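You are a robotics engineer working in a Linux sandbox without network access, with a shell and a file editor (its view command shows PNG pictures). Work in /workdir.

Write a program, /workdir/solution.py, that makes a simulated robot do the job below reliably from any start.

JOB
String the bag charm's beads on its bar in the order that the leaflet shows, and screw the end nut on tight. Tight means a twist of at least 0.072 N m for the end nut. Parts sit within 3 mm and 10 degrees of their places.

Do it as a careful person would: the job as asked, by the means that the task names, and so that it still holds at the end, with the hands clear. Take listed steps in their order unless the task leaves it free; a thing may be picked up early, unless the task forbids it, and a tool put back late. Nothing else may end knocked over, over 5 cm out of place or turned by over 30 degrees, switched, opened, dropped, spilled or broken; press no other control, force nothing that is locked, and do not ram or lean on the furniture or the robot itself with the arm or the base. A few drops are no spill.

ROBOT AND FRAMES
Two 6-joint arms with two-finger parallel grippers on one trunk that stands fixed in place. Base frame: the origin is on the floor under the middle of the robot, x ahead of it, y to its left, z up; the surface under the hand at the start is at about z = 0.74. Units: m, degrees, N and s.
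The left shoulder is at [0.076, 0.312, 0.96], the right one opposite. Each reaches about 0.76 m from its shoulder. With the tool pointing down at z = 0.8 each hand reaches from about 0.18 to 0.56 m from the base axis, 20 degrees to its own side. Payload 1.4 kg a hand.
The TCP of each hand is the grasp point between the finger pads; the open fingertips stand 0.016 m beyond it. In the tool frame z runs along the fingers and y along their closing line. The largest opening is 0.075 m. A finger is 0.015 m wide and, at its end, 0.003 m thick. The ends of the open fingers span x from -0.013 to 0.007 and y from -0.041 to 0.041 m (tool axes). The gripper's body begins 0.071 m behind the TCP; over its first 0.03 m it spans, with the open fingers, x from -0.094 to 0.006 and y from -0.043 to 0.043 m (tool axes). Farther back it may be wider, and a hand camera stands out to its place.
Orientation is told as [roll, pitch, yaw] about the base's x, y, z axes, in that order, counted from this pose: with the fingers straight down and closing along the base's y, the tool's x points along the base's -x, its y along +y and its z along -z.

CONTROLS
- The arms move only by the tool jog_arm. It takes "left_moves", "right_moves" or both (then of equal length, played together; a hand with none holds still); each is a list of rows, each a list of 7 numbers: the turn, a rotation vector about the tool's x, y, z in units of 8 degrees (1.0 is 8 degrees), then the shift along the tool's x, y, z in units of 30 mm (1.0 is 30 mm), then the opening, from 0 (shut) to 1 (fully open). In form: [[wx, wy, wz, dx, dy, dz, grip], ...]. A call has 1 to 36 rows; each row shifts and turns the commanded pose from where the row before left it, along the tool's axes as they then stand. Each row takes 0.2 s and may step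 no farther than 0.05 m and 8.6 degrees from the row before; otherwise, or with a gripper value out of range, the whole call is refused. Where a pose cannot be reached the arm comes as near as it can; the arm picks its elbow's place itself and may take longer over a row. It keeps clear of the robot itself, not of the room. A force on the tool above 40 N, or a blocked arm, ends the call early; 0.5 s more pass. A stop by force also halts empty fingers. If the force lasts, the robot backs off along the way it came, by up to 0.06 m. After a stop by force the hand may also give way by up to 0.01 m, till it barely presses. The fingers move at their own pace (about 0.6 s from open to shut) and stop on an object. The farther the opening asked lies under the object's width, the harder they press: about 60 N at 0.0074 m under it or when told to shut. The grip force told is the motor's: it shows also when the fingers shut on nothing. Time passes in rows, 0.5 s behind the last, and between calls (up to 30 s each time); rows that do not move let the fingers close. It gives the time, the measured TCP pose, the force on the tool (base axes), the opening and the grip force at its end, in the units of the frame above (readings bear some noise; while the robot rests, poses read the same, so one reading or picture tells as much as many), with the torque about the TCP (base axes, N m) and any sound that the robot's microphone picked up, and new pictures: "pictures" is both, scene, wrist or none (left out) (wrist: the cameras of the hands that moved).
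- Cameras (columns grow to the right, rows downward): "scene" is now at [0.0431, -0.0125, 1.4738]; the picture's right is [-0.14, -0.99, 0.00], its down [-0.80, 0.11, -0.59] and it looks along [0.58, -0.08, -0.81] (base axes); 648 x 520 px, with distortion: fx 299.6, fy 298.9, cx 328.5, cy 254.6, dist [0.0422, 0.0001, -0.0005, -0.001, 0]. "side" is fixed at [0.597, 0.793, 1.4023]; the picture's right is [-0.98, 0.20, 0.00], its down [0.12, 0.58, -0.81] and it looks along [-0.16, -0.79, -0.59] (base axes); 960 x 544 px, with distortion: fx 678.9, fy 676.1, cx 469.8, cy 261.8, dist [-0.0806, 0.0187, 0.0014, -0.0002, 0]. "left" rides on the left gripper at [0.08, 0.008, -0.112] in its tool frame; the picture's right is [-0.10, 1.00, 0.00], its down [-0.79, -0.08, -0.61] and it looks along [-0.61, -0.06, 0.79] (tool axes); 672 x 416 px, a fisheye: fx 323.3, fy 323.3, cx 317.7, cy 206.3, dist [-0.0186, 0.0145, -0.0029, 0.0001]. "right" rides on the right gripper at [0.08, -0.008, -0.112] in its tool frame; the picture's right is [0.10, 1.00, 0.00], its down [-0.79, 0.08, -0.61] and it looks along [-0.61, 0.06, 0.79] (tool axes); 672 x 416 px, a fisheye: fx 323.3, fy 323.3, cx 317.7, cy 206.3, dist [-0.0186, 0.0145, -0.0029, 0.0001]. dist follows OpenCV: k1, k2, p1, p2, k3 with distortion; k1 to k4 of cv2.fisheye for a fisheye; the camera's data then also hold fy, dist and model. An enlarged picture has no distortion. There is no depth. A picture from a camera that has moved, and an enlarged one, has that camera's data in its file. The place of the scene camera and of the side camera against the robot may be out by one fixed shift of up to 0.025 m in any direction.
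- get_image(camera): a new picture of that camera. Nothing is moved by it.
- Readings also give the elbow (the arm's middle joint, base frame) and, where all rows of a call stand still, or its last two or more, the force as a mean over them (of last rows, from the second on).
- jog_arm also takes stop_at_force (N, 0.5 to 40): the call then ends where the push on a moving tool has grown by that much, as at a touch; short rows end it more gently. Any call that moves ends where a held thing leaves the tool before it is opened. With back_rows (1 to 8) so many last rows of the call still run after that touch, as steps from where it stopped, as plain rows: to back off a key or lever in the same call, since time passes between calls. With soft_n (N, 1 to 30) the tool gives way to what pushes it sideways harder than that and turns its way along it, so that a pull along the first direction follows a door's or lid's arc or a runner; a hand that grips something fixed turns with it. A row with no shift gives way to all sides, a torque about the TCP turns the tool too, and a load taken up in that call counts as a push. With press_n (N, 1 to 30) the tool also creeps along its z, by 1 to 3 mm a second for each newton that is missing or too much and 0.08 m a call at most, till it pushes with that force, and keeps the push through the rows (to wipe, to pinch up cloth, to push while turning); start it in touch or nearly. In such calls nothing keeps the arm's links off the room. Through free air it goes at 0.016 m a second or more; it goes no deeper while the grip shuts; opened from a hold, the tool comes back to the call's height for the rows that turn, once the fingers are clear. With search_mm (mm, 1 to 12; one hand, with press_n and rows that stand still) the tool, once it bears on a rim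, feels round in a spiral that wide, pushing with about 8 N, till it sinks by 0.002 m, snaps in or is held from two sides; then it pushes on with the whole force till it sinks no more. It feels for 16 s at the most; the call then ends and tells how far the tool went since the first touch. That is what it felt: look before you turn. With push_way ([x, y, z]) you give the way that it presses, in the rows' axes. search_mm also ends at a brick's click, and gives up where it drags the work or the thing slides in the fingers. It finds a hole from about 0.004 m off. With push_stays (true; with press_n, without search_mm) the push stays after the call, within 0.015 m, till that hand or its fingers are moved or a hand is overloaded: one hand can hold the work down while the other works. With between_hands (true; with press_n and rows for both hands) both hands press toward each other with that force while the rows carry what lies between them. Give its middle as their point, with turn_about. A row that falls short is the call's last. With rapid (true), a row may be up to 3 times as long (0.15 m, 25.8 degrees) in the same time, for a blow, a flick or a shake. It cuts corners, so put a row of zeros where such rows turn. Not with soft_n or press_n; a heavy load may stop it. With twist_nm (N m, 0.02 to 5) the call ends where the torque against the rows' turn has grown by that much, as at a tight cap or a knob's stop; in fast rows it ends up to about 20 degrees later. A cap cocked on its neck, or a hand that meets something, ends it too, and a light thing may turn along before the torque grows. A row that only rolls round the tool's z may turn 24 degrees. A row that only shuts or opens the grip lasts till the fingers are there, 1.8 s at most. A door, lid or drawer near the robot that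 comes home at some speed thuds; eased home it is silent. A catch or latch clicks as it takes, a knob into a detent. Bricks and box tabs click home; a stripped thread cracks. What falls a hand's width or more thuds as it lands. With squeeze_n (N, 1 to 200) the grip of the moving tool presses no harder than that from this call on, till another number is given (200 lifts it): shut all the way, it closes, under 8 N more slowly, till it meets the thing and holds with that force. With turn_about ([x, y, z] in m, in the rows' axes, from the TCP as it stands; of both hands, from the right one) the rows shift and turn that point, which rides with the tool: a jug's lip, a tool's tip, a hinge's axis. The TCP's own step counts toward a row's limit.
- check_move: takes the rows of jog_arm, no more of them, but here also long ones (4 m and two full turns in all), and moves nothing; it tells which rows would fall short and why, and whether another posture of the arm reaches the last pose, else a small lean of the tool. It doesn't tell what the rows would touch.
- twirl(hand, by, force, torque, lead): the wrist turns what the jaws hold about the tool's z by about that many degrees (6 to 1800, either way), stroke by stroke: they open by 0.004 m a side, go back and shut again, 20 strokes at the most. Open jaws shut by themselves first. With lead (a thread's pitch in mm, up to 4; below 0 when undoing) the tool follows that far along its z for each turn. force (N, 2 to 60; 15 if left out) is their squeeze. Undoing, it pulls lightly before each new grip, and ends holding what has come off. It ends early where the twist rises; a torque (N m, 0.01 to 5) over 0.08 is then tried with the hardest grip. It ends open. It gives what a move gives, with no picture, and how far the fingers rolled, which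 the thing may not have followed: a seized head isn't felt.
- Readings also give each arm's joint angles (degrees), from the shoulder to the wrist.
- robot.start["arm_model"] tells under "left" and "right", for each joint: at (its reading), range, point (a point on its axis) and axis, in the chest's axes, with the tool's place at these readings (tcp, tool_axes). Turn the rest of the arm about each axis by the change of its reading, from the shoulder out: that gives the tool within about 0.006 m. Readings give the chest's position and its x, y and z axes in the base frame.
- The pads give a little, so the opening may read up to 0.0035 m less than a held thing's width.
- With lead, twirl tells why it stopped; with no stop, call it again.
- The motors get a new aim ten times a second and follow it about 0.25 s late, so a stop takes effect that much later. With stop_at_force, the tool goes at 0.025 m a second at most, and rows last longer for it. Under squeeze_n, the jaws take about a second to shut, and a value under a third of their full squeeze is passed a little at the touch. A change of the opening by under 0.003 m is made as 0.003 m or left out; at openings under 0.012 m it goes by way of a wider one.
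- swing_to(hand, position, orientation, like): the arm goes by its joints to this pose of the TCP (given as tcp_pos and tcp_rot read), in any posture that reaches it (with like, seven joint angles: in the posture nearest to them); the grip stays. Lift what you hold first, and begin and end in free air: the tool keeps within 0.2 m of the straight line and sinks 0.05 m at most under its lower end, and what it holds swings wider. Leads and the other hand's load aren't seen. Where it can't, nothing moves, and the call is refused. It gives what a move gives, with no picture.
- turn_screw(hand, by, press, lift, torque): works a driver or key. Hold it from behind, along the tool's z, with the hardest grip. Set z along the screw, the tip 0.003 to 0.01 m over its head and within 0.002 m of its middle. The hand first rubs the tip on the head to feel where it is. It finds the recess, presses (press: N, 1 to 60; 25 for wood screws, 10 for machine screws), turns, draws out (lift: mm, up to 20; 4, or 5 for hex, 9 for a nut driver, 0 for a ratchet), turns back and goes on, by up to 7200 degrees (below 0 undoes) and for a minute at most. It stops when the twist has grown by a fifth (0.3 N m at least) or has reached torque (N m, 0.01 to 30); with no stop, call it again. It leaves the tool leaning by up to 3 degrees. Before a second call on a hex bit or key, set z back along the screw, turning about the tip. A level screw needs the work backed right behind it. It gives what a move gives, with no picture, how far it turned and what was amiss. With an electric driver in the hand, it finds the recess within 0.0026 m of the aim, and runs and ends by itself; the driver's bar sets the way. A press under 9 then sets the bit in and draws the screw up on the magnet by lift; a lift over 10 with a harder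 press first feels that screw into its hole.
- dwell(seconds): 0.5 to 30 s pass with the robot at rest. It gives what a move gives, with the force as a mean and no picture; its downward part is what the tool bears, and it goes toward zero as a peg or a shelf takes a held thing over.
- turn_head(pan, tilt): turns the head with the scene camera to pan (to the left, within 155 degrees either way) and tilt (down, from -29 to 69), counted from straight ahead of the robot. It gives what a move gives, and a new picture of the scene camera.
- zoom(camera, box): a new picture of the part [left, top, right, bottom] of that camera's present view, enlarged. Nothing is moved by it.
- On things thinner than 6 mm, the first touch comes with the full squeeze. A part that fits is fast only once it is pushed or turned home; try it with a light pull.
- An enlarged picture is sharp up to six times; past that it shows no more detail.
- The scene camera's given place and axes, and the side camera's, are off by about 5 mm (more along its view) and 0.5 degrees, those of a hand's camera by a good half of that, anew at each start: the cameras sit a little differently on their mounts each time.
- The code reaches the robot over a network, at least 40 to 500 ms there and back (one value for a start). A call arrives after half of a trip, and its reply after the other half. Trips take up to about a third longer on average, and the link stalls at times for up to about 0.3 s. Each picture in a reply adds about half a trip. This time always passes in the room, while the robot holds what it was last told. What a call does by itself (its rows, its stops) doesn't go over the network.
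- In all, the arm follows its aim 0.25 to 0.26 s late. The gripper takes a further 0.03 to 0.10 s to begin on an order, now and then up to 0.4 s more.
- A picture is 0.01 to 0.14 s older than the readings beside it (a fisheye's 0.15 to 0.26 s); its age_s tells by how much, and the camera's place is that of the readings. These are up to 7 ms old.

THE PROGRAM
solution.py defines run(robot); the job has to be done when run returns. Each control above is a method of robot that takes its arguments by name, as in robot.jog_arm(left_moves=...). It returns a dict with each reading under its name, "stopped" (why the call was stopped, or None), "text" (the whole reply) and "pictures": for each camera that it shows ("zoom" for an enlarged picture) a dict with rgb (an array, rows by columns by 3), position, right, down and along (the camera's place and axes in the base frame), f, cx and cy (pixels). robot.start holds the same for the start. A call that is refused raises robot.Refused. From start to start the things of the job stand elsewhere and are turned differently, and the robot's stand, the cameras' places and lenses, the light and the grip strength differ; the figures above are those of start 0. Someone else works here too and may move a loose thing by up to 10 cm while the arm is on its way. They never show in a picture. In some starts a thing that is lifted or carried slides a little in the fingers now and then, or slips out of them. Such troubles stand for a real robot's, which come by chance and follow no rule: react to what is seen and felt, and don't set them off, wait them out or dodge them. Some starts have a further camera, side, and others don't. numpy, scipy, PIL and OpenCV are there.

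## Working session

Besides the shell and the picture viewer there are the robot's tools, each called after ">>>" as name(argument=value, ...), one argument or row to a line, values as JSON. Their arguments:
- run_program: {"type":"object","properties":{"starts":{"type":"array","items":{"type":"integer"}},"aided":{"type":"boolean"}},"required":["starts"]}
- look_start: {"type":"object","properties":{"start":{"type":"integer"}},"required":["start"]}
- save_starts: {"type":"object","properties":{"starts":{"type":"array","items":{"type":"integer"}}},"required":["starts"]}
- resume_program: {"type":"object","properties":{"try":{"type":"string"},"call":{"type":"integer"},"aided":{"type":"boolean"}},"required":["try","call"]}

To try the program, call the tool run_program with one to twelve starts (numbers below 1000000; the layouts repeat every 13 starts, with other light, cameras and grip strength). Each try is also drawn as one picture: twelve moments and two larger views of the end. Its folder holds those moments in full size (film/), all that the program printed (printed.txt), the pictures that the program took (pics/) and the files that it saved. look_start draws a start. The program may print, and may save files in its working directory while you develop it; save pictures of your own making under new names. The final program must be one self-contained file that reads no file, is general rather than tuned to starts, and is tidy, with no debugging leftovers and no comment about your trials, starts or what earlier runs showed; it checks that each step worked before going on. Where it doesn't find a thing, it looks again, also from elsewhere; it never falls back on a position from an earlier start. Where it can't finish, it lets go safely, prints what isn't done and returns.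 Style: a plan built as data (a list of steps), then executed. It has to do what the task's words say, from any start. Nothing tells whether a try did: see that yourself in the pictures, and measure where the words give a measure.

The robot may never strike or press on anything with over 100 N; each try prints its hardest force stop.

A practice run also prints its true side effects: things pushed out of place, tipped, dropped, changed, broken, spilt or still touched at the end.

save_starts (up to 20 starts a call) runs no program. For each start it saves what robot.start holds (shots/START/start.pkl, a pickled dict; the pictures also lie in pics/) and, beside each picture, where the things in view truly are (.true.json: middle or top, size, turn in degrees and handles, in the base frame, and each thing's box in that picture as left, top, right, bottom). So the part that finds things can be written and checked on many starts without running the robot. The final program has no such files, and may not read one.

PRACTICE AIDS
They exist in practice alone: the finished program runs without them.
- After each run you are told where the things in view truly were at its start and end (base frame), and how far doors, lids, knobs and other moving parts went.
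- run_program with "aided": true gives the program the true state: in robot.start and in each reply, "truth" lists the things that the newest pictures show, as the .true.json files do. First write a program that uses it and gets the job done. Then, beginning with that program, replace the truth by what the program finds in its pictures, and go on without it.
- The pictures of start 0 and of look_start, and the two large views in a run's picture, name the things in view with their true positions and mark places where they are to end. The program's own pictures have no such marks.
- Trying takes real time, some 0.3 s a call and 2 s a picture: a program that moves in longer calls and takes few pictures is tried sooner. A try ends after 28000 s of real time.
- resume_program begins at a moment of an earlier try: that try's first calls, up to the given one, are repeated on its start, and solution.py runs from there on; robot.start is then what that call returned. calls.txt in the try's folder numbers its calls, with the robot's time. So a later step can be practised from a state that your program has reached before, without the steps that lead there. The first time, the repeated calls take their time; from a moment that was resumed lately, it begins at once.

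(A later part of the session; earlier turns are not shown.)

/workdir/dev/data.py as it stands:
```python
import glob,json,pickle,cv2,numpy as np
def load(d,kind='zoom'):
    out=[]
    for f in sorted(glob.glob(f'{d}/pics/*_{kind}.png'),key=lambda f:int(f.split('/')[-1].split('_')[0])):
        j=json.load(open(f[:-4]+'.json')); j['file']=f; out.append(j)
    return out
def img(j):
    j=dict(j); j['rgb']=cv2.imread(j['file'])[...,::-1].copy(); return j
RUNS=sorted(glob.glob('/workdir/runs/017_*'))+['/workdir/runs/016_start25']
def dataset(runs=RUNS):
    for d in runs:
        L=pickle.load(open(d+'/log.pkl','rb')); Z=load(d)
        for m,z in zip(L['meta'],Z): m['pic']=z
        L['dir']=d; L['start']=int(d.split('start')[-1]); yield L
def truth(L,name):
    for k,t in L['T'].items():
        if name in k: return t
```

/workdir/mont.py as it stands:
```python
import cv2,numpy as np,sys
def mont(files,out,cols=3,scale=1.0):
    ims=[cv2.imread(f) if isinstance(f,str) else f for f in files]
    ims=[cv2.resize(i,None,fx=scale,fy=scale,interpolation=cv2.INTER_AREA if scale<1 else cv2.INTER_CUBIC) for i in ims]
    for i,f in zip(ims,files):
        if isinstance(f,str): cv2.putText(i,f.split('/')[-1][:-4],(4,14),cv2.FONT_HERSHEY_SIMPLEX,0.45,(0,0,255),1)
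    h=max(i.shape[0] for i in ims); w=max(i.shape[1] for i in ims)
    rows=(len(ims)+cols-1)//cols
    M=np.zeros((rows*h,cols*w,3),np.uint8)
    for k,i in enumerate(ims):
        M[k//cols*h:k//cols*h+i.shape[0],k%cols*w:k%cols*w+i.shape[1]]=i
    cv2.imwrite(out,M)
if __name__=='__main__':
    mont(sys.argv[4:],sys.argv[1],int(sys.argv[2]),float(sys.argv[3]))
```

```bash
cd /workdir && cat src/f_arm.py src/g_site.py
```

```text
# --------------------------------------------------------------------------------------------------- arms

class Trouble(Exception):
    """A step did not work as meant."""


TIPS = np.array([0.0, 0.0, 0.016])
CORNER = np.array([0.005, 0.0, 0.016])
WIDEST = 0.075


class Arm:
    """One arm with its hand and camera. Poses are those of the arm's own readings."""
    ROW_SHIFT, ROW_TURN, ROWS = 0.03, 8.0, 36

    def __init__(self, robot, side):
        self.robot, self.side, self.sign = robot, side, 1 if side == 'left' else -1
        self.chain = Chain(robot.start, side)
        self._read(robot.start)
        self.aim, self.opening = self.pose, WIDEST
        self.lag = Pose(np.zeros(3), np.eye(3))
        self.lens = robot.start['pictures'].get(side) or robot.get_image(camera=side)['pictures'][side]
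        self.mount = self.pose.inverse() @ View(self.lens).camera
        self.mount_error, self.grey = np.zeros(3), np.full(3, 128.0)
        self.kind = self.hold = None

    def _read(self, reply):
        self.pose = Pose(np.array(reply[self.side + '_tcp_pos']), euler('xyz', *reply[self.side + '_tcp_rot']) @ DOWN)
        self.width, self.torque = reply[self.side + '_width'], np.array(reply[self.side + '_ft_torque'])

    def _rows(self, goal):
        """Rows from the present aim to a goal, rounded as the controller rounds them."""
        turn = np.degrees(norm(turn_of(self.aim.R.T @ goal.R)))
        for left in range(int(max(norm(goal.p - self.aim.p) / 0.045, turn / 8.3)) + 1, 0, -1):
            shift = np.round(self.aim.local(goal.p) / left, 4)
            turn = np.round(np.degrees(turn_of(self.aim.R.T @ goal.R)) / left, 1)
            self.aim = self.aim @ Pose(shift, turned(np.radians(turn)))
            yield [float(v) for v in (*turn / self.ROW_TURN, *shift / self.ROW_SHIFT, self.opening / WIDEST)]

    def _play(self, rows, **options):
        for first in range(0, len(rows), self.ROWS):
            try:
                reply = self.robot.jog_arm(**{self.side + '_moves': rows[first:first + self.ROWS]}, **options)
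            except self.robot.Refused as refusal:
                self.aim = self.pose
                raise Trouble(f'the {self.side} arm refused a move: {refusal}')
            self._read(reply)
            if reply.get('sound'): log('sound', reply['sound'])  #DEV
            if reply['stopped']:
                self.aim = self.pose
                raise Trouble(f'the {self.side} arm stopped: {reply["stopped"]}')

    def move(self, *goals):
        self._play([row for goal in goals for row in self._rows(goal)])

    def shift(self, way, step=4 * MM):
        """Moves the aim in a straight line, by about step a row."""
        count, begin = int(norm(way) / step) + 1, self.aim
        self.move(*[begin.shifted(way * min(k / count, 1)) for k in range(1, count + 2)])

    def grip(self, opening, **options):
        self.opening = min(opening, WIDEST)
        self._play([[0.0] * 6 + [self.opening / WIDEST]] * 2, **options)

    def ease(self, goal, by_way_of=()):
        """Comes down to a pose with each joint turning the same way every time, and allows for the last lag."""
        aim = Pose(goal.p - self.lag.p, self.lag.R.T @ goal.R)
        q = self.chain.inverse(aim.p, aim.R)
        rise = self.chain.inverse(aim.p + 15 * MM * UP, aim.R) - q
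        rise = np.where(rise < -0.1, -1, 1) * np.clip(np.abs(rise), 1.3, 8.0)
        exact = self.chain.forward(q).inverse() @ aim
        self.move(*by_way_of, *[self.chain.forward(q + part * rise) @ exact for part in (1, 1, 0.6, 0.3, 0.1, 0, 0, 0)])
        lag = self.pose.p - aim.p
        if norm(lag) > 0.035:
            self.aim = self.aim.shifted(lag / 2)
            raise Trouble(f'the {self.side} arm fell short by {norm(lag) / MM:.0f} mm')
        self.lag = Pose(lag, self.pose.R @ aim.R.T)

    def settle(self, point, tolerance=1.0 * MM, rounds=4):
        """Brings the tool to a point close by, adding what is missing to the aim."""
        for _ in range(rounds):
            missing = point - self.pose.p
            if norm(missing) < tolerance:
                break
            self.shift(0.85 * missing)

    @property
    def eye(self):
        return self.pose.place(self.mount.p + self.mount_error)

    def look(self, centre, half):
        """An enlarged picture from the hand's camera of what lies within half of centre."""
        whole = View(self.lens, Pose(self.eye, self.pose.R @ self.mount.R))
        size = np.array(whole.rgb.shape[1::-1]) - 1
        radius = int(np.clip(whole.K[0, 0] * half / norm(centre - self.eye), 56, size.min() // 2))
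        middle = np.clip(whole.pixel(centre), radius, size - radius).astype(int)
        box = [int(v) for v in (*middle - radius, *middle + radius)]
        reply = self.robot.zoom(camera=self.side, box=box)
        keep(reply)  #DEV
        view = View(reply['pictures']['zoom'])
        view.camera = view.camera.shifted(self.pose.R @ self.mount_error)
        return view

    def calibrate(self):
        """Finds where the camera sits on its mount from how it sees the fingertips, and how it sees the table."""
        self.grip(0.05)
        tips = self.pose.place(TIPS)
        view = self.look(tips - 0.008 * self.pose.axis, 0.052)
        jaws = finger(self.width, 1).joined(finger(self.width, -1))
        fit = find(view, jaws, tips, [self.pose.R], 0.012, np.arange(0.91, 1.1, 0.03), 6, 3, depth=0.01, tilt=0.5)
        log(self.side, 'mount', (TIPS - self.pose.local(fit.pose.p)) / MM, fit.outline)  #DEV
        if fit.outline < 0.55:
            raise Trouble(f'the {self.side} camera does not show the fingertips')
        self.mount_error = self.mount_error + TIPS - self.pose.local(fit.pose.p)
        self.grey = np.median(view.colours_about(tips + 0.02 * self.pose.axis, 0.02), 0)

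    def fingers(self):
        """The corners of both fingers in the tool's frame."""
        return [finger(self.width, side, 45).corners + TIPS for side in (1, -1)]


# ----------------------------------------------------------------------------------------------- the site

def hand_balls(opening):
    """Rows of centre and radius, in the tool's frame, of balls that cover a hand; the large ones allow a margin."""
    balls = [(x, side * (opening / 2 / MM + 1.5), 14.5, 1.5) for x in (4.5, 1.5, -1.5, -4.5, -7) for side in (1, -1)]
    for z in 11, 7, 2, -4, -11, -20, -31, -44, -58:
        radius = np.interp(z, [-58, -10, 16], [13, 3.7, 1.5])
        balls += [(x, side * (opening / 2 / MM + radius), z, radius)
                  for x in (7 - min(radius, 5), -7 - 0.8 * (16 - z) + radius) for side in (1, -1)]
    balls += [(x, y, -86, 26) for x in (-78, -44, -10) for y in (-26, 0, 26)]
    balls += [(-44, 0, -125, 48), (-44, 0, -166, 50), (15, 0, -112, 24), (48, 0, -112, 24), (80, 0, -112, 29)]
    return np.array(balls) * MM


def carried(balls, p, R):
    """The centres of the balls for each tool pose."""
    return p[..., None, :] + balls[:, :3] @ np.swapaxes(R, -1, -2)


@dataclass
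class Solid:
    """A box, given by its middle and half sizes, grown by radius about its own z."""
    pose: Pose
    half: tuple
    radius: float = 0.0

    @classmethod
    def post(cls, foot, radius, height):
        return cls(Pose(foot + UP * height / 2, np.eye(3)), (0, 0, height / 2), radius)

    def distance(self, points):
        over = np.abs(self.pose.local(points)) - self.half
        plan = norm(np.maximum(over[..., :2], 0)) + np.minimum(over[..., :2].max(-1), 0) - self.radius
        return np.where((plan > 0) & (over[..., 2] > 0), np.hypot(plan, over[..., 2]), np.maximum(plan, over[..., 2]))


def clearance(solids, balls, p, R):
    centres = carried(balls, p, R)
    return np.min([(solid.distance(centres) - balls[:, 3]).min(-1) for solid in solids], axis=0)


class Site:
    """What stands where, as the scene camera saw it, and the ways of the arms around it."""
    PLINTH = Solid(Pose(np.array([-0.2, 0, 0.67]), np.eye(3)), (0.38, 0.8, 0.19))
    HALF_WIDTH = 0.6

    def __init__(self, arms):
        self.arms = arms
        self.furniture = None
        self.sightings = []
        self.offset = np.zeros(3)

    def other(self, arm):
        return self.arms[1 - self.arms.index(arm)]

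    def best(self, kind):
        return next((sighting for sighting in self.sightings if sighting.kind is kind), None)

    def forget(self, sighting):
        self.sightings = [other for other in self.sightings if other is not sighting]

    def solids(self, but=None, bar=True):
        """Everything to keep clear of, but for one sighting."""
        furniture = self.furniture
        solids = [self.PLINTH, Solid(Pose(np.array([0.5, 0, TABLE - 0.1]), np.eye(3)), (1, 1, 0.1)),
                  Solid(furniture.leaflet, LEAFLET.corners.max(0) + 6 * MM)]
        solids += [Solid(Pose(furniture.block.p + [0, side * (self.HALF_WIDTH + 0.2), 0], np.eye(3)), (1, 0.2, 1))
                   for side in (1, -1)]
        solids += [Solid(top, np.abs(shape.corners).max(0) * [1, 1, 0.5] + [0, 0, 0]) for top, shape in
                   [(pose.shifted(UP * shape.bottom / 2), shape) for pose, shape in furniture.tops]]
        if bar:
            solids.append(Solid.post(furniture.block.p, 0.016, BAR_ABOVE_BLOCK))
        posts = [(pin, 2 * MM, 7 * MM) for board in furniture.boards for pin in board.place(PINS)
                 if but is None or norm((pin - but.pose.p)[:2]) > 5 * MM]
        for sighting in self.sightings:
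            if sighting is not but and (sighting.score > 20 or sighting is self.best(sighting.kind)):
                rise = sighting.kind.shape.depth(sighting.pose.R)
                posts.append((sighting.pose.p - rise * UP, sighting.kind.shape.radius + 2 * MM, 2 * rise))
        return solids + [Solid.post(*post) for post in posts]

    def hand_solids(self, pose, opening=0.04):
        balls = hand_balls(opening)
        balls = balls[(balls[:, 3] > 4.5 * MM) | (balls[:, 2] > 12 * MM) & (balls[:, 0] > 3 * MM)]
        return [Solid.post(centre - UP * radius, radius, 2 * radius)
                for centre, radius in zip(pose.place(balls[:, :3]), balls[:, 3])]

    def route(self, arm, goal):
        """The shortest of a few ways to a goal, raised or drawn in, that keeps clear of everything."""
        solids = self.solids() + self.hand_solids(self.other(arm).pose) if self.furniture else [self.PLINTH]
        balls = hand_balls(max(arm.width, arm.opening))
        if arm.kind:
            balls = np.vstack([balls, [*arm.hold.p, arm.kind.shape.extent]])
        ends = [arm.pose, goal]
        needed = [min(0.014, clearance(solids, balls, end.p, end.R) - 2 * MM) for end in ends]
        ways = []
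        for height in 0.0, 0.81, 0.85, 0.89, 0.93, 0.97, 1.02:
            for pulls in (0, 0), (0.07, 0), (0, 0.07), (0.07, 0.07), (0.15, 0.15):
                lifted = [end.shifted(UP * max(height - end.p[2], 0)) for end in ends]
                drawn = [end.shifted(unit((arm.chain.base - end.p) * [1, 1, 0]) * pull) for end, pull in zip(lifted, pulls)]
                for way in ([ends[0], lifted[0], *drawn, lifted[1], ends[1]], [ends[0], *drawn, ends[1]]):
                    ways.append(way)
        best, best_gap = None, -np.inf
        for way in sorted(ways, key=lambda way: norm(np.diff([pose.p for pose in way], axis=0)).sum()):
            if min(arm.chain.margin(pose.p, pose.R) for pose in way[1:-1]) < min(2.0, arm.chain.margin(arm.pose.p, arm.pose.R)):
                continue
            legs = [joint_line(arm.chain, *leg) for leg in zip(way, way[1:])]
            p, R = (np.array([getattr(pose, part) for leg in legs for pose in leg]) for part in 'pR')
            wanted = np.min([need + 0.2 * norm(p - end.p) for need, end in zip(needed, ends)] + [p[:, 0] * 0 + 0.014], 0)
            gap = (clearance(solids, balls, p, R) - wanted).min() if len(p) else 0.0
            if gap > best_gap:
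                best, best_gap = legs, gap
            if gap >= 0:
                break
        if best_gap < -0.012:
            raise Trouble(f'the {arm.side} arm has no clear way')
        if best_gap < 0: log('tight route', best_gap / MM)  #DEV
        stride = 2 if arm.kind else 3
        return [pose for leg in best if leg for pose in leg[stride - 1:-1:stride] + leg[-1:] * 2]

    def travel(self, arm, goal):
        arm.ease(goal, [pose.shifted(-arm.lag.p) for pose in self.route(arm, goal.shifted(15 * MM * UP))])

    def park(self, arm):
        """Takes a hand out of the way and out of the scene camera's view."""
        y = self.furniture.block.p[1] + arm.sign * 0.4 if self.furniture else arm.sign * 0.33
        goal = Pose(np.array([0.25, y, 0.98]), lean(0, 0))
        if norm(goal.p - arm.pose.p) > 0.02:
            arm.move(*self.route(arm, goal))


def joint_line(chain, begin, end):
    """Poses a short way apart from begin to end, along which the joints turn evenly."""
    first, last = chain.inverse(begin.p, begin.R), chain.inverse(end.p, end.R)
    count = int(np.ceil(max(norm(end.p - begin.p) / 0.013, np.abs(last - first).max() / 3) - 0.05))
    return [chain.forward(first + (last - first) * (k + 1) / count) for k in range(count)]
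```

```bash
cd /workdir && cat src/h_plan.py src/i_handling.py
```

```text
# ---------------------------------------------------------------------------------------- choosing grasps

LEANS = np.array([-33, -24, -15, -6, 3, 12, 21, 30, 35, 40, 45])
THREADING_LEANS = (30, 35, 40, 45)
REGRASP_COST = 6.0
UPRIGHT = 13.0


def upward(shape, axis):
    return -axis if shape.mirrored and axis[2] < 0 else axis


def tilt_of(shape, axis):
    return angle_between(upward(shape, axis), UP)


def over_foot(foot, yaw, tilt, rise=0.0, ahead=0.0):
    """Tool positions and axes that put the fingers' lowest edge just over a foot point."""
    R = lean(yaw, tilt)
    edge = TIPS + np.interp(tilt, [-30, 0, 35], [-6 * MM, 0, CORNER[0]])[..., None] * [1, 0, 0]
    forward = euler('Z', yaw)[..., 0]
    p = foot + np.asarray(2 * MM + rise)[..., None] * UP + np.asarray(ahead)[..., None] * forward
    return p - (R @ edge[..., None])[..., 0], R


def reach_cost(arm, p, R, lifts):
    margin = np.min([arm.chain.margin(p + lift * UP, R) for lift in lifts], axis=0)
    return np.where(margin > 5, np.maximum(22 - margin, 0) / 9, np.inf)


@dataclass
class Grasp:
    arm: Arm
    yaw: float
    tilt: float
    rise: float
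    ahead: float
    opening: float
    cost: float

    def pose(self, shape, part):
        return Pose(*over_foot(part.p - shape.depth(part.R) * UP, self.yaw, self.tilt, self.rise, self.ahead))

    def like(self, other):
        return self.arm is other.arm and abs(wrap(self.yaw - other.yaw)) < 16 and abs(self.tilt - other.tilt) < 11


def jaw_cost(shape, part, closing):
    """How badly jaws closing along these level directions would seat on a part."""
    if shape is ROUND:
        return 0.0 * closing[:, 0]
    if tilt_of(shape, part.axis) > 35:
        off = np.abs(wrap(azimuth(closing) - azimuth(part.axis), 90))
        return 0.0 * off if shape is MELON else np.where(off < 13, off / 8, np.inf)
    if not shape.sides:
        return 0.0 * closing[:, 0]
    pitch = 360 / shape.sides
    return (np.abs(wrap(azimuth(closing @ part.R) - pitch / 2, pitch)) / 25) ** 2


def grasps(site, arm, sighting):
    """For each bearing and lean of the hand, the best way to take a part without touching anything else."""
    shape, part = sighting.kind.shape, sighting.pose
    yaws = np.arange(-180, 180, 6) + (azimuth(part.axis) if tilt_of(shape, part.axis) > UPRIGHT else 0)
    yaw, tilt = grid(wrap(yaws), LEANS)
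    foot = part.p - shape.depth(part.R) * UP
    p, R = over_foot(foot, yaw, tilt)
    cost = (reach_cost(arm, p, R, (0, 0.06)) + jaw_cost(shape, part, R[..., 1])
            + np.abs(wrap(yaw - azimuth(part.p - arm.chain.base))) / 120 + np.abs(tilt - 38) / 60)
    yaw, tilt, cost = (column[np.isfinite(cost)] for column in (yaw, tilt, cost))
    solids = [solid for solid in site.solids(but=sighting) if solid.distance(part.p) < 0.22]
    across = np.ptp(shape.corners @ part.R.T @ lean(yaw, tilt)[..., 1].T, axis=0)
    variants = [(rise * MM, ahead * MM, play * MM) for rise in (0, 2, 4) for ahead in (0, 3, -3) for play in (15, 9)]
    costs = []
    for rise, ahead, play in variants:
        p, R = over_foot(foot + 3 * MM * UP, yaw, tilt, rise, ahead)
        gap = clearance(solids, hand_balls(np.median(across) + play), p, R) / MM if len(yaw) else cost
        shallow = max(0.0, rise + abs(ahead) + 6 * MM - shape.depth(part.R)) / MM
        costs.append(cost + np.maximum(3.5 - gap, 0) * 1.2 + np.where(gap < -1, np.inf, 0) + 0.4 * shallow
                     + (rise + abs(ahead)) / (5 * MM) + (15 * MM - play) / (8 * MM))
    costs = np.array(costs)
    return [Grasp(arm, yaw[k], tilt[k], *variants[best][:2], across[k] + variants[best][2], costs[best, k])
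            for k, best in enumerate(costs.argmin(0)) if np.isfinite(costs[best, k])]


@dataclass
class Station:
    """How to work at the bar: the holding hand's bearing, how far it can turn a nut, and the watching hand's pose."""
    cost: float = np.inf
    yaw: float = 0.0
    tilt: float = 0.0
    sweep: float = 0.0
    watch: Pose = None


def watch_pose(site, watcher, holding, yaw):
    """The cost and pose from which the watcher's camera sees the bar's tip across the holding hand's own view."""
    across, distance, dip, aside = grid(np.arange(70, 131, 10), [0.19, 0.215, 0.24, 0.27], [15, 22], np.arange(-36, 37, 12))
    bearing = yaw - watcher.sign * across
    eye = site.furniture.tip - euler('ZY', bearing, dip)[..., 0] * distance[:, None]
    R = lean(bearing + aside, 55)
    p = eye - R @ watcher.mount.p
    cost = (reach_cost(watcher, p, R, (0, 0.02)) + np.abs(across - 105) / 25 + (distance - 0.19) / 0.06
            + np.abs(aside) / 70 + dip / 50)
    near = np.argsort(cost)[:60]
    gap = clearance(site.hand_solids(holding) + site.solids()[:5], hand_balls(0.05), p[near], R[near])
    cost = cost[near] + np.where(gap > 0.015, np.maximum(0.035 - gap, 0) / 0.015, np.inf)
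    best = near[cost.argmin()]
    return cost.min(), Pose(p[best], R[best])


def station(site, arm, tilt, turning):
    yaws = np.arange(-110, 111, 10)
    p, R = over_foot(site.furniture.tip, yaws, tilt + 0 * yaws)
    costs = reach_cost(arm, p, R, (-0.015, 0.045))
    best = Station()
    for k in np.flatnonzero(np.isfinite(costs)):
        sweep = min(90, 10 * (k - np.flatnonzero(np.append(True, np.isinf(costs[:k]))).max()))
        cost, watch = watch_pose(site, site.other(arm), Pose(p[k], R[k]), yaws[k])
        cost += costs[k] + ((90 - sweep) / 15 if sweep >= 40 else np.inf) if turning else costs[k]
        if cost < best.cost:
            best = Station(cost, yaws[k], tilt, sweep, watch)
    return best


class Bench:
    """Free places on the table to set a part down for a better grasp, with what each way of reaching them costs."""
    YAWS = np.arange(-180, 180, 12)

    def __init__(self, site, sighting, stations):
        solids = site.solids(but=sighting)
        spots = np.column_stack(grid(np.arange(0.3, 0.47, 0.03), np.arange(-0.3, 0.31, 0.04), [TABLE]))
        room = np.min([solid.distance(spots + 8 * MM * UP) for solid in solids[2:]], axis=0)
        self.spots = spots[room > 0.035]
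        spot, yaw, tilt = grid(np.arange(len(self.spots)), self.YAWS, LEANS)
        p, R = over_foot(self.spots[spot], yaw, tilt)
        large = hand_balls(0.035)[hand_balls(0.035)[:, 3] > 6 * MM]
        self.costs = {}
        for arm in site.arms:
            cost = reach_cost(arm, p, R, (0, 0.06)) + np.abs(wrap(yaw - azimuth(p - arm.chain.base))) / 120
            open_ = np.isfinite(cost)
            cost[open_] += np.where(clearance(solids, large, p[open_], R[open_]) > 6 * MM, 0, np.inf)
            self.costs[arm] = cost.reshape(len(self.spots), len(self.YAWS), len(LEANS))
        self.to_bar = np.min([self.costs[arm][..., list(LEANS).index(tilt)].min(1) + place.cost
                              for (arm, tilt), place in stations.items()], axis=0)
        self.to_stand = np.min([costs[..., -1] for costs in self.costs.values()], axis=0)

    def best_put(self, arm, shape, axis, origin):
        """The cost, spot, bearing and lean for setting down a part whose axis is given in the tool's frame."""
        best = (np.inf,)
        carry = norm(self.spots - origin)[:, None] / 0.5
        for k, R in enumerate(lean(0, LEANS)):
            way = upward(shape, R @ axis)
            off = angle_between(way, UP)
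            if off < 17:
                onward = np.minimum(self.to_bar, self.to_bar.min() + REGRASP_COST)[:, None] + off / 8
            else:
                ends = (0, 180) if shape.mirrored and off > 84 else (0,)
                stand = np.min([np.roll(self.to_stand, -round((azimuth(-way) + end) / 12), 1) for end in ends], axis=0)
                astray = min(abs(off - rest) for rest in shape.rests[1:])
                onward = REGRASP_COST + self.to_bar.min() + np.minimum(stand, REGRASP_COST) + (astray / 7) ** 2
            cost = self.costs[arm][..., k] + onward + carry
            if cost.min() < best[0]:
                spot, yaw = np.unravel_index(cost.argmin(), cost.shape)
                best = (cost.min(), self.spots[spot], self.YAWS[yaw], LEANS[k])
        return best


def choose_grasp(site, sighting, stations, failed, present=None):
    """The grasp that gets a part onto the bar most surely, and whether it can go there without being set down."""
    shape = sighting.kind.shape
    options = [grasp for arm in site.arms for grasp in grasps(site, arm, sighting)]
    for grasp in options:
        grasp.cost += 2.5 * sum(grasp.like(other) for other in failed)
        grasp.cost -= 1.5 * (present is not None and grasp.like(present))
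    upright = tilt_of(shape, sighting.pose.axis) < UPRIGHT
    plans = [(grasp.cost + stations[grasp.arm, grasp.tilt].cost, grasp, True) for grasp in options
             if upright and grasp.tilt in THREADING_LEANS]
    if min([plan[0] for plan in plans], default=np.inf) > min(place.cost for place in stations.values()) + REGRASP_COST:
        bench = Bench(site, sighting, stations)
        plans += [(grasp.cost + REGRASP_COST + bench.best_put(
            grasp.arm, shape, lean(grasp.yaw, grasp.tilt).T @ sighting.pose.axis, sighting.pose.p)[0], grasp, False)
            for grasp in options]
    cost, grasp, to_bar = min(plans, key=lambda plan: plan[0], default=(np.inf, None, False))
    if not np.isfinite(cost):
        raise Trouble(f'no hand can take the {sighting.kind.name} where it lies')
    return grasp, to_bar


# ---------------------------------------------------------------------------------------- handling a part

SQUEEZE = 20.0


class Lost(Trouble):
    """A part is not where it was thought to be."""


def looks_right(arm, view, kind, pose):
    """Whether the colour at a pose suits the kind, and suits no other kind of the same shape better."""
    colours = view.colours_about(pose.p, 0.7 * kind.shape.radius) / arm.grey
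    tints = colours * np.mean(kind.brightness) / np.median(colours.max(1))
    rivals = [other.misfit(colours) for other in BEADS if other.shape is kind.shape and other is not kind]
    return kind.misfit(tints) < 1.3 and kind.misfit(colours) < min(rivals, default=np.inf)


def recognise(arm, kind, centre, reach):
    """The pose of a part that lies somewhere about centre, as the hand's camera sees it."""
    shape, view, others = kind.shape, arm.look(centre, reach + 0.022), []
    for _ in range(3):
        fit = find(view, shape, centre, shape.attitudes(shape.rests), reach, (0.94, 1, 1.06), hidden=others, tries=6)
        if fit.outline < 0.7 or fit.score < 25:
            tilts = range(0, 91 if shape.mirrored else 121, 15)
            loose = find(view, shape, fit.pose.p, shape.attitudes(tilts, 15), 8 * MM, (0.97, 1.03), hidden=others, tries=6)
            fit = loose if loose.score > fit.score + 3 else fit
        right = looks_right(arm, view, kind, fit.pose)
        show('rec', view, shape, fit, right)  #DEV
        if right and fit.score > 9:
            return fit.pose
        others.append(fit.pose.place(shape.corners))
    raise Lost(f'the {kind.name} is not where it was seen')


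def nudges(shape, pose, about, spread):
    """A pose's axes, and the same tipped about a direction and spun about its own axis."""
    spins = euler('Z', np.arange(0, 360 / shape.sides, 12) if shape.sides else [0])
    return [turned(about * np.radians(tip)) @ pose.R @ spin for tip in range(-spread, spread + 1, 12) for spin in spins]


def follow(arm, kind, pose):
    """Looks again at a part that was seen a moment ago."""
    view = arm.look(pose.p, 0.028)
    fit = find(view, kind.shape, pose.p, nudges(kind.shape, pose, UP, 0), 8 * MM, (0.97, 1, 1.03), tilt=10)
    show('fol', view, kind.shape, fit, (fit.pose.p - pose.p) / MM)  #DEV
    if fit.score < 7 or not looks_right(arm, view, kind, fit.pose):
        return recognise(arm, kind, pose.p, 0.015)
    return fit.pose


def check_hold(arm, view=None):
    """Finds how the part lies between the fingers now, and gives its pose."""
    shape, part = arm.kind.shape, arm.pose @ arm.hold
    if arm.width < 5 * MM:
        raise Lost(f'the {arm.kind.name} is not in the hand')
    view = view or arm.look(part.p, 0.028)
    fit = find(view, shape, part.p, nudges(shape, part, arm.pose.R[:, 1], 12), 7 * MM, (0.98, 1.02), tilt=12)
    if fit.outline < 0.55:
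        tilts = range(0, 91 if shape.mirrored else 181, 15)
        loose = find(view, shape, part.p, shape.attitudes(tilts, 15), 10 * MM, (0.96, 1, 1.04), tries=6)
        fit = loose if loose.score > fit.score + 5 else fit
    show('hold', view, shape, fit, arm.pose.local(fit.pose.p) / MM, upward(shape, fit.pose.axis), arm.width / MM)  #DEV
    if fit.score > 5:
        arm.hold = arm.pose.inverse() @ fit.pose
    return arm.pose @ arm.hold


def pick(grasp, kind, part):
    """From above a part, goes down around it by eye, grips it and lifts it."""
    arm, shape = grasp.arm, kind.shape
    above = UP * (2 * shape.depth(part.R) + 3 * MM)
    for _ in range(4):
        arm.ease(grasp.pose(shape, part).shifted(above))
        part = follow(arm, kind, part)
        if norm((grasp.pose(shape, part).p - arm.pose.p)[:2]) < 2.5 * MM:
            break
    arm.shift(grasp.pose(shape, part).p + 2.5 * MM * UP - arm.pose.p)
    part = follow(arm, kind, part)
    goal = grasp.pose(shape, part).p
    log('  miss', (goal - arm.pose.p) / MM)  #DEV
    arm.settle(goal, 1.2 * MM)
    log('  left', (goal - arm.pose.p) / MM)  #DEV
    if norm(goal - arm.pose.p) > 4.5 * MM:
        raise Trouble(f'the fingers could not get down around the {kind.name}')
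    arm.grip(0, squeeze_n=SQUEEZE)
    if not 6 * MM < arm.width < 2 * shape.extent:
        raise Trouble(f'the fingers missed the {kind.name}')
    arm.kind, arm.hold = kind, arm.pose.inverse() @ part
    arm.shift(0.03 * UP)
    check_hold(arm)


def lower_to_touch(arm, most, step=3 * MM):
    """Lowers the hand by steps till it stays behind its aim; tells whether it did."""
    lags = [arm.pose.p[2] - arm.aim.p[2]]
    for _ in range(int(most / step) + 1):
        arm.shift(-step * UP, step / 2)
        lags.append(arm.pose.p[2] - arm.aim.p[2])
        if len(lags) > 2 and lags[-1] - lags[-3] > 1.2 * step and lags[-1] - lags[-2] > 0.6 * step:
            log('  touch', np.diff(lags) / MM)  #DEV
            return True
    log('  no touch', np.diff(lags) / MM)  #DEV
    return False


def let_go(arm):
    arm.grip(arm.width + 0.016)
    arm.kind = arm.hold = None
    arm.shift(0.035 * UP, 7 * MM)


def set_down(site, arm, stations):
    """Puts the held part on a free spot of the table, standing if the hand can turn that far; gives its sighting."""
    kind = arm.kind
    cost, *put = Bench(site, None, stations).best_put(arm, kind.shape, arm.hold.axis, arm.pose.p)
    if not np.isfinite(cost):
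        raise Trouble(f'there is no place to put the {kind.name}')
    spot, yaw, tilt = put
    log('  put', spot, yaw, tilt)  #DEV
    R = lean(yaw, tilt)
    part = Pose(spot + kind.shape.depth(R @ arm.hold.R) * UP, R @ arm.hold.R)
    site.travel(arm, (part @ arm.hold.inverse()).shifted(0.02 * UP))
    if not lower_to_touch(arm, 0.042):
        raise Trouble('the hand did not feel the table')
    let_go(arm)
    tell(kind)  #DEV
    return Sighting(kind, part, 100.0)
```

```bash
cd /workdir && cat src/j_bar.py src/k_job.py
```

```text
# ------------------------------------------------------------------------------------------- at the bar

PITCH = 0.7 * MM


def find_tip(view, guess, reach, hidden=()):
    turns = euler('XY', *grid([-4, 0, 4], [-4, 0, 4])) if reach > 0.01 else [guess.R]
    scales = (0.9, 1, 1.1) if reach > 0.01 else (1,)
    fit = find(view, BAR, guess.p, turns, reach, scales, 11, hidden=hidden, depth=4 * MM, tilt=3)
    show('bar', view, BAR, fit, (fit.pose.p - guess.p) / MM)  #DEV
    if fit.score < 9:
        raise Trouble("the hand's camera does not show the bar's tip")
    return fit.pose


def mouth(shape, part):
    return part.p + shape.bottom * upward(shape, part.axis)


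class Threading:
    """One hand holds a part over the bar and the other watches from the side; each has its own idea of the tip."""
    HOVER, GAP = 0.028, 5 * MM

    def __init__(self, site, holder, place):
        self.site, self.holder, self.watcher, self.place = site, holder, site.other(holder), place
        self.shape = holder.kind.shape
        self.tips = {}
        self.offset = self.tilt = None

    def hover(self, yaw):
        """Brings the part upright over the tip with the hand at this bearing, and finds the tip from there."""
        holder, shape = self.holder, self.shape
        R = lean(yaw, self.place.tilt)
        tip = self.tips.get(holder, Pose(self.site.furniture.tip, np.eye(3)))
        self.site.travel(holder, Pose(tip.p + (self.HOVER - shape.bottom) * UP - R @ holder.hold.p, R))
        view = holder.look(tip.p + 0.008 * UP, 0.05)
        part = check_hold(holder, view)
        self.tips[holder] = find_tip(view, tip, 0.026, [part.place(shape.corners)])
        self.offset = mouth(shape, part) - self.tips[holder].p
        return self.tips[holder].p

    def bring_watcher(self):
        self.site.travel(self.watcher, self.place.watch)
        tip = Pose(self.site.furniture.tip, np.eye(3))
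        self.tips[self.watcher] = find_tip(self.watcher.look(tip.p, 0.055), tip, 0.034)

    def gauge(self, tip_shows=True):
        """Measures where the part's lower mouth stands from the tip, and how its axis tilts from the bar's."""
        holder, watcher, shape = self.holder, self.watcher, self.shape
        part = holder.pose @ holder.hold
        half = 0.026 + max(0.0, part.p[2] - self.tips[holder].p[2]) / 2
        own = holder.look((part.p + self.tips[holder].p) / 2, half)
        part = check_hold(holder, own)
        if tip_shows:
            self.tips[holder] = find_tip(own, self.tips[holder], 7 * MM, [part.place(shape.corners)])
        beside = part.shifted(self.tips[watcher].p - self.tips[holder].p)
        side = watcher.look((beside.p + self.tips[watcher].p) / 2, half)
        showing = shape.past(beside.local(side.camera.p), [holder.hold.local(corners) for corners in holder.fingers()])
        turns = [turned(side.camera.axis * np.radians(roll)) @ beside.R for roll in (-7, 0, 7)]
        fit = find(side, showing, beside.p, turns, 9 * MM, depth=2 * MM, tilt=6)
        show('side', side, showing, fit, (fit.pose.p - beside.p) / MM)  #DEV
        if fit.score < 4:
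            raise Trouble(f'the {watcher.side} camera does not show the {holder.kind.name}')
        if tip_shows:
            self.tips[watcher] = find_tip(side, self.tips[watcher], 3 * MM, [fit.pose.place(shape.corners)])
        planes, offsets, tilts = [], [], []
        for view, seen, tip in (own, part, self.tips[holder]), (side, fit.pose, self.tips[watcher]):
            plumb = turned(np.cross(tip.axis, UP))
            ray = plumb @ unit(mouth(shape, seen) - view.camera.p)
            planes.append(np.eye(3) - np.outer(ray, ray))
            offsets.append(planes[-1] @ plumb @ (view.camera.p - tip.p))
            tilts.append(planes[-1] @ (plumb @ upward(shape, seen.axis) - UP))
        self.offset = np.linalg.solve(sum(planes), sum(offsets))
        self.tilt = np.cross(UP, np.linalg.solve(sum(planes), sum(tilts)))
        log('  gauge', self.offset / MM, np.degrees(self.tilt[:2]), truly(holder.kind))  #DEV

    def align(self):
        """Eases the part over the tip till its mouth is in line with the bar, a little above it."""
        holder = self.holder
        for turn in range(10):
            self.gauge()
            aside, tilt = norm(self.offset[:2]), np.degrees(norm(self.tilt))
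            if tilt > 22:
                raise Askew(f'the {holder.kind.name} lies askew in the hand')
            if aside < (0.55 + 0.07 * turn) * MM and 1.5 * MM < self.offset[2] < 9 * MM and tilt < 4 + turn:
                return
            goal = holder.pose.shifted((self.GAP * UP - self.offset) * (1.0 if aside > 1.2 * MM else 0.8))
            if tilt > 3 and turn < 6:
                goal = goal.swung(mouth(self.shape, goal @ holder.hold), -0.8 * self.tilt)
            if holder.chain.margin(goal.p, goal.R) < 1:
                raise Askew(f'the hand cannot hold the {holder.kind.name} upright over the bar')
            holder.ease(goal)
        raise Trouble(f'the {holder.kind.name} would not settle over the bar')

    def lower(self, depth):
        """Lowers the part till the tip is depth inside it; tells whether it went."""
        for goal in sorted({min(depth, 4 * MM), depth}):
            self.holder.shift(-(self.offset[2] + goal) * UP, 1.2 * MM)
            self.gauge(tip_shows=False)
            if self.offset[2] > -0.35 * goal or norm(self.offset[:2]) > 5 * MM:
                return False
        return self.offset[2] < -0.6 * depth

    def put_on(self, depth):
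        for _ in range(4):
            self.align()
            if self.lower(depth):
                return
            self.holder.shift((self.GAP + 6 * MM - self.offset[2]) * UP, 2 * MM)
        raise Trouble(f'the {self.holder.kind.name} does not go over the tip')


class Askew(Trouble):
    """The held part has to be set down and taken anew."""


def string_bead(site, holder, place):
    threading = Threading(site, holder, place)
    threading.hover(place.yaw)
    threading.bring_watcher()
    threading.put_on(min(1.6 * holder.kind.shape.top, 11 * MM))
    let_go(holder)


# ---------------------------------------------------------------------------------------------- the job

class Job:
    ATTEMPTS = 8

    def __init__(self, robot):
        self.robot = robot
        self.arms = [Arm(robot, 'left'), Arm(robot, 'right')]
        self.site = Site(self.arms)
        self.whole = None
        self.stations = {}
        self.strung = []

    def turn_head(self, pan, tilt):
        self.whole = self.robot.turn_head(pan=pan, tilt=tilt)['pictures']['scene']

    def zoom(self, centre, width):
        """An enlarged picture from the scene camera, about width across at centre."""
        whole = View(self.whole)
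        size = np.array(whole.rgb.shape[1::-1]) - 1
        half = np.minimum(size / size[0] * whole.K[0, 0] * width / 2 / norm(centre - whole.camera.p), size / 2)
        middle = np.clip(whole.pixel(centre - self.site.offset), half, size - half)
        reply = self.robot.zoom(camera='scene', box=[int(v) for v in (*middle - half, *middle + half)])
        keep(reply)  #DEV
        view = View(reply['pictures']['zoom'])
        view.camera = view.camera.shifted(self.site.offset)
        return view

    def clear_hands(self):
        for arm in self.arms:
            self.site.park(arm)

    def find_furniture(self):
        for pan, tilt, width in (5, 55, 1.0), (0, 48, 1.15), (15, 52, 1.0), (-12, 52, 1.0):
            self.turn_head(pan, tilt)
            furniture = Furniture.seen_in(self.zoom(np.array([0.6, 0.05 + (pan - 5) / 100, 0.79]), width))
            if furniture:
                self.site.furniture = furniture
                return
        raise Trouble('the block with the bar and the leaflet were not found')

    def register(self):
        """Shifts what the scene camera saw to where the nearer hand sees the bar."""
        site = self.site
        tip = site.furniture.tip
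        arm = min(self.arms, key=lambda arm: norm(arm.chain.base - tip))
        yaw = azimuth(tip - arm.chain.base)
        site.travel(arm, Pose(*over_foot(tip + 0.035 * UP, yaw, 45, ahead=-0.04)))
        shift = (find_tip(arm.look(tip, 0.065), Pose(tip, np.eye(3)), 0.045).p - tip) * [1, 1, 0]
        site.offset = site.offset + shift
        for pose in site.furniture.leaflet, site.furniture.block, *site.furniture.boards:
            pose.p = pose.p + shift
        site.park(arm)

    def survey(self):
        """Looks over the whole table for the loose parts."""
        self.clear_hands()
        furniture, found = self.site.furniture, []
        for x, y in zip(*grid([0.02, -0.2], [-0.375, -0.125, 0.125, 0.375])):
            centre = np.array([furniture.block.p[0] + x, furniture.block.p[1] + y, BOARD_TOP])
            found += sight_parts(self.zoom(centre, 0.3), centre, furniture)
        self.site.sightings = [one for one in apart(found, 0.012) if one.kind not in self.strung]
        log('survey', ' '.join(f'{s.kind.name[:3]}{s.score:.0f}' for s in self.site.sightings))  #DEV

    def get_ready(self):
        self.clear_hands()
        self.find_furniture()
        self.clear_hands()
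        for arm in self.arms:
            arm.calibrate()
        self.register()
        self.survey()
        self.stations = {turning: {(arm, tilt): station(self.site, arm, tilt, turning)
                                   for arm in self.arms for tilt in THREADING_LEANS} for turning in (False, True)}

    def take(self, kind, failed):
        """Picks a part up; gives the arm and its station, or no station if the part has to be set down again."""
        site, stations = self.site, self.stations[kind is END_NUT]
        sighting = site.best(kind)
        if sighting is None:
            raise Lost(f'the {kind.name} was not found')
        grasp = part = None
        for turn in range(4):
            chosen, to_bar = choose_grasp(site, sighting, stations, failed, grasp)
            settled, grasp = grasp and (chosen.like(grasp) or turn == 3 and chosen.arm is grasp.arm), chosen
            log(' grasp', grasp.arm.side, grasp.yaw, grasp.tilt, grasp.rise / MM, grasp.ahead / MM, grasp.cost, to_bar)  #DEV
            grasp.arm.opening = grasp.opening
            if settled:
                break
            site.park(site.other(grasp.arm))
            site.travel(grasp.arm, grasp.pose(kind.shape, sighting.pose).shifted(0.055 * UP))
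            part = recognise(grasp.arm, kind, sighting.pose.p, 0.03)
            log(' seen', (part.p - sighting.pose.p) / MM, tilt_of(kind.shape, part.axis), truly(kind))  #DEV
            sighting.pose = Pose(sighting.pose.p, part.R)
        failed.append(grasp)
        pick(grasp, kind, part)
        failed.pop()
        site.forget(sighting)
        return grasp.arm, stations[grasp.arm, grasp.tilt] if to_bar else None

    def fit(self, kind, mount):
        """Takes a part, setting it down between grasps as needed, and has it mounted on the bar."""
        failed = []
        for _ in range(self.ATTEMPTS):
            try:
                arm, place = self.take(kind, failed)
                if place:
                    mount(self.site, arm, place)
                    self.clear_hands()
                    tell(kind)  #DEV
                    return
                self.site.sightings.insert(0, set_down(self.site, arm, self.stations[kind is END_NUT]))
            except Trouble as trouble:
                print(f'Trying again: {trouble}.')
                self.empty_hands()
                self.survey()
        raise Trouble(f'the {kind.name} could not be put on the bar')

    def empty_hands(self):
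        for arm in self.arms:
            if arm.kind and arm.width > 5 * MM:
                arm.shift(0.02 * UP)
                self.site.park(self.site.other(arm))
                set_down(self.site, arm, self.stations[arm.kind is END_NUT])
            elif arm.pose.p[2] < 0.93:
                let_go(arm)
            arm.kind = arm.hold = None

    def string(self, kind):
        self.fit(kind, string_bead)
        self.strung.append(kind)


def run(robot):
    job = Job(robot)
    job.get_ready()
    for name in ORDER:
        log('=====', name)
        job.string(next(kind for kind in BEADS if kind.name.startswith(name)))
```

```bash
cd /workdir && ls runs | tail -5 && cat runs/018_start0/log.txt && cat runs/018_start0/printed.txt | head -20 && cat ims.py && cat dev/lab.py
```

```text
017_start47
017_start48
017_start49
017_start50
018_start0
left mount [ 0.8 -0.8 -0.5] 0.85
right mount [ 1.3 -3.3  3.2] 0.84
   0 bar 28/0.81 [20.   1.  -1.7]
survey gol45 yel39 bla38 gre36 pin33 whi33 pur27 red21 tea20 end15 bla10
===== gold
 grasp left -12 40 0 0 0.31 True
   1 rec 58/0.85 True
 seen [-6.3  5.7 -1.8] 0.28 T[560, 209, 757]|0
 grasp left -12 40 0 0 -1.07 True
   2 fol 51/0.84 [ 0.3  0.  -0.4]
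   3 fol 52/0.82 [-0.1 -0.5  0.2]
  miss [ 1.2 -0.1 -0.7]
  left [ 0.9 -0.6 -0.1]
   4 hold 43/0.67 [ 4.   0.  13.3] [ 0. -0.  1.] 14.3
   5 hold 40/0.60 [ 4.1  0.  13.3] [ 0. -0.  1.] 14.3
   6 bar 29/0.79 [-0.6 -1.9 -1.8]
   7 bar 15/0.54 [ 5.  22.6 -9.4]
   8 hold 39/0.61 [ 3.9  0.1 13.2] [ 0. -0.  1.] 14.3
   9 bar 30/0.81 [-1.8  1.2  1.4]
   10 side 11/0.64 [ 3.  -1.2  0.6]
   11 bar 11/0.44 [ 1.5  4.3 -1.3]
  gauge [ 2.9 -0.5 20.7] [-0.6 -0. ] T[552, 4, 913]|2
   12 hold 37/0.58 [ 3.7  0.  12.8] [ 0. -0.  1.] 14.3
   13 bar 31/0.82 [-1.   0.4  0.5]
   14 side 8/0.63 [ 3.2 -0.   1.2]
   15 bar 13/0.46 [ 0.6  1.6 -0.6]
  gauge [ 0.8 -0.1 10.7] [4. 6.] T[551, 4, 903]|1
   16 hold 38/0.60 [ 4.  -0.1 13.5] [-0.1  0.1  1. ] 14.3
   17 bar 27/0.73 [ 0.8 -0.6 -0.4]
   18 side 11/0.63 [ 2.8 -1.8  0.7]
   19 bar 12/0.46 [-0.  -0.2  0. ]
  gauge [ 0.2 -0.2  8.1] [-4.2 -6.2] T[549, 5, 901]|5
   20 hold 36/0.57 [ 4.3  0.4 13.3] [ 0. -0.  1.] 14.3
   21 bar 26/0.76 [-0.6  0.6  0.3]
   22 side 10/0.59 [ 2.7 -1.4  0.2]
   23 bar 10/0.42 [-0.5 -0.9  0.4]
  gauge [ 0.6 -0.7  3. ] [-1.2 -1.9] T[550, 4, 897]|1
   24 hold 35/0.56 [ 4.   0.3 13.3] [ 0. -0.  1.] 14.3
   25 bar 31/0.81 [ 0.2  0.1 -0.3]
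   26 side 11/0.65 [ 2.9 -1.1  0.4]
   27 bar 11/0.45 [-0.1 -0.3  0.1]
  gauge [0.1 0.1 6.3] [0.4 0.6] T[550, 5, 900]|1
   28 hold 37/0.58 [ 4.2 -0.2 13.8] [ 0. -0.  1.] 14.3
   29 side 11/0.57 [ 3.7 -0.3 -0.9]
  gauge [-0.   0.2 -4.6] [1.1 2.3] T[550, 6, 889]|1
   30 hold 40/0.64 [ 4.   0.2 13.5] [ 0. -0.  1.] 14.3
   31 side 12/0.67 [ 3.1 -1.8 -0.8]
  gauge [ 0.3 -0.1 -7.6] [-0.3  0.1] T[550, 6, 886]|1
  now T[550, 6, 781]|0
===== teal
 grasp right 12 40 0 0 0.03 True
   32 rec 40/0.63 True
 seen [ 2.2 -2.1 -6. ] 2.5 T[568, -191, 760]|0
 grasp right 12 40 0 0 -1.47 True
   33 fol 37/0.64 [-0.6  1.2  1.9]
   34 fol 29/0.49 [-0.1  0.9  0.2]
  miss [-1.1  1.8 -3.3]
  left [-2.7 -0.7 -1.7]
   35 hold 32/0.54 [5.9 0.3 8.4] [0.  0.1 1. ] 17.8
   36 hold 36/0.61 [5.9 0.4 7.8] [0.  0.1 1. ] 17.8
   37 bar 26/0.77 [ 0.5  2.  -1.7]
   38 bar 27/0.74 [-4.9  4.5 -3.7]
   39 hold 36/0.62 [5.8 0.4 7.8] [0.  0.1 1. ] 17.8
   40 bar 20/0.72 [-3.1 -1.4 -2.3]
   41 side 16/0.79 [ 0.8  0.1 -4.5]
   42 bar 26/0.72 [-0.2  0.8  0.3]
  gauge [ 1.3 -2.1 24.2] [-1.8  3.7] T[551, 3, 920]|3
   43 hold 37/0.63 [6.5 0.6 8. ] [-0.  0.  1.] 17.8
   44 bar 31/0.81 [-0.6  1.   3.9]
   45 side 16/0.79 [0.2 0.5 0.2]
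   46 bar 27/0.71 [-0.1  0.1  0. ]
  gauge [-0.2 -1.2  9.3] [ 0.9 -2.1] T[549, 4, 907]|1
   47 hold 35/0.59 [6.7 0.7 8. ] [-0.  0.  1.] 17.8
   48 bar 31/0.80 [ 0.5  0.1 -0.4]
   49 side 16/0.79 [ 0.7 -1.  -0.8]
   50 bar 27/0.70 [-0.1  0.3  0.1]
  gauge [0.5 0.2 5. ] [ 0.5 -0.5] T[550, 5, 902]|1
   51 hold 33/0.56 [6.2 0.6 8.1] [-0.  0.  1.] 17.8
   52 side 13/0.76 [0.3 0.7 0. ]
  gauge [ 0.6  0.4 -1.9] [-1.5  4. ] T[551, 5, 895]|1
   53 hold 34/0.57 [6.  0.3 7.6] [-0.  0.  1.] 17.8
   54 side 10/0.74 [ 0.3 -0.1 -0.2]
  gauge [  1.5   1.  -11.3] [ 0.8 -1.6] T[551, 5, 886]|1
  now T[550, 5, 794]|0
import sys,glob,pickle,cv2,numpy as np
from mont import mont
def rundir(s): return sorted(glob.glob(f'/workdir/runs/*_start{s}'))[-1]
if __name__=='__main__':
    out=[]
    for arg in sys.argv[1:]:
        s,sel=arg.split('@'); IM=pickle.load(open(rundir(s)+'/ims.pkl','rb'))
        for part in sel.split(','):
            idx=range(len(IM))[slice(*[int(x) if x else None for x in part.split(':')])] if ':' in part else [int(part)]
            out+=[cv2.imdecode(np.frombuffer(IM[i],np.uint8),1) for i in idx]
    mont(out,'/tmp/m1.png',8,1)
import sys,glob; sys.path.insert(0,'/workdir')
def log(*a): pass
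keep=show=tell=truly=log
for _f in sorted(glob.glob('/workdir/src/*.py')): exec(compile(open(_f).read(),_f,'exec'))
exec(open('/workdir/dev/data.py').read())
from mont import mont
import time
np.set_printoptions(precision=2,suppress=True,linewidth=170)
def overlay(view,shape,pose,half=0.018,size=280,text='',gamma=0.7,centre=None,extra=()):
    P=Patch(view,pose.p if centre is None else centre,half,size/2/(half/MM))
    I=(255*(np.clip(P.rgb,0,255)/255.)**gamma).astype(np.uint8)[...,::-1].copy()
    for sh,po in [(shape,pose),*extra]:
        if sh is None: continue
        pts,n,l,w,o=sh.trace(P.camera.inverse()@po)
        for u,oo in zip(P.pixel(pts),o): cv2.circle(I,(int(round(u[0])),int(round(u[1]))),0 if not oo else 1,(0,255,0) if oo else (0,0,255),-1)
    for i,t in enumerate(text.split('\n')): cv2.putText(I,t,(2,12+13*i),cv2.FONT_HERSHEY_SIMPLEX,0.42,(255,255,0),1)
    return I
```

View /workdir/start0/pics/000_scene.png

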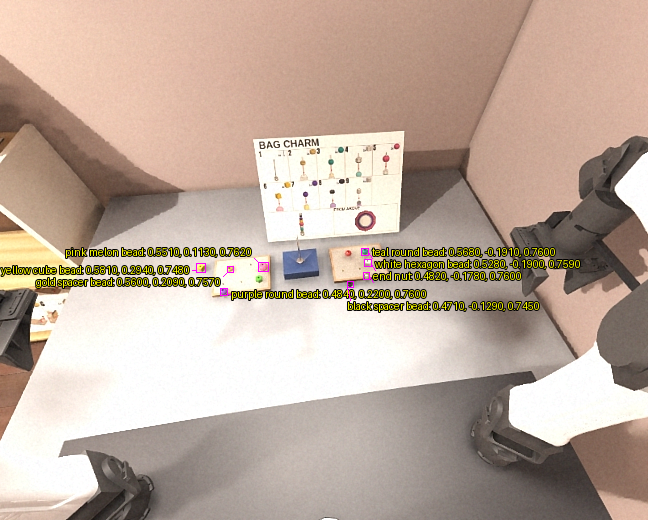

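```bash
cd /workdir && python ims.py 0@1:12,32:45 && cat runs/018_start0/calls.txt | sed -n '1,100p' | awk '{printf "%s | ", $0} END {print ""}' | cut -c1-2500
```

```text
1 1.6 s jog_arm | 2 3.3 s jog_arm | 3 4.6 s turn_head | 4 4.8 s zoom | 5 12.3 s jog_arm | 6 13.5 s jog_arm | 7 14.8 s jog_arm | 8 14.9 s zoom | 9 16.5 s jog_arm | 10 16.7 s zoom | 11 22.4 s jog_arm | 12 22.5 s zoom | 13 27.1 s jog_arm | 14 27.2 s zoom | 15 28.1 s zoom | 16 31.1 s zoom | 17 33.3 s zoom | 18 34.2 s zoom | 19 34.9 s zoom | 20 35.6 s zoom | 21 36.4 s zoom | 22 43.0 s jog_arm | 23 43.1 s zoom | 24 45.8 s jog_arm | 25 46.0 s zoom | 26 47.5 s jog_arm | 27 47.7 s zoom | 28 48.8 s jog_arm | 29 49.9 s jog_arm | 30 52.1 s jog_arm | 31 54.6 s jog_arm | 32 54.7 s zoom | 33 59.4 s jog_arm | 34 59.5 s zoom | 35 65.3 s jog_arm | 36 65.5 s zoom | 37 66.0 s zoom | 38 66.4 s zoom | 39 68.8 s jog_arm | 40 69.0 s zoom | 41 69.4 s zoom | 42 71.8 s jog_arm | 43 72.0 s zoom | 44 72.3 s zoom | 45 75.0 s jog_arm | 46 75.1 s zoom | 47 75.5 s zoom | 48 77.9 s jog_arm | 49 78.1 s zoom | 50 78.5 s zoom | 51 81.3 s jog_arm | 52 81.4 s zoom | 53 81.7 s zoom | 54 83.3 s jog_arm | 55 83.4 s zoom | 56 83.7 s zoom | 57 85.0 s jog_arm | 58 87.1 s jog_arm | 59 91.3 s jog_arm | 60 95.4 s jog_arm | 61 95.6 s get_image | 62 100.6 s jog_arm | 63 100.7 s zoom | 64 103.5 s jog_arm | 65 103.6 s zoom | 66 105.4 s jog_arm | 67 105.6 s zoom | 68 106.8 s jog_arm | 69 107.8 s jog_arm | 70 108.9 s jog_arm | 71 109.9 s jog_arm | 72 112.2 s jog_arm | 73 114.6 s jog_arm | 74 114.8 s zoom | 75 119.5 s jog_arm | 76 119.7 s zoom | 77 126.6 s jog_arm | 78 126.8 s zoom | 79 127.3 s zoom | 80 127.8 s zoom | 81 130.3 s jog_arm | 82 130.4 s zoom | 83 130.8 s zoom | 84 133.3 s jog_arm | 85 133.4 s zoom | 86 133.8 s zoom | 87 136.5 s jog_arm | 88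 136.6 s zoom | 89 136.9 s zoom | 90 139.4 s jog_arm | 91 139.6 s zoom | 92 139.9 s zoom | 93 141.2 s jog_arm | 94 143.3 s jog_arm | 95 148.2 s jog_arm | 96 152.6 s jog_arm | 97 152.8 s get_image | 
```

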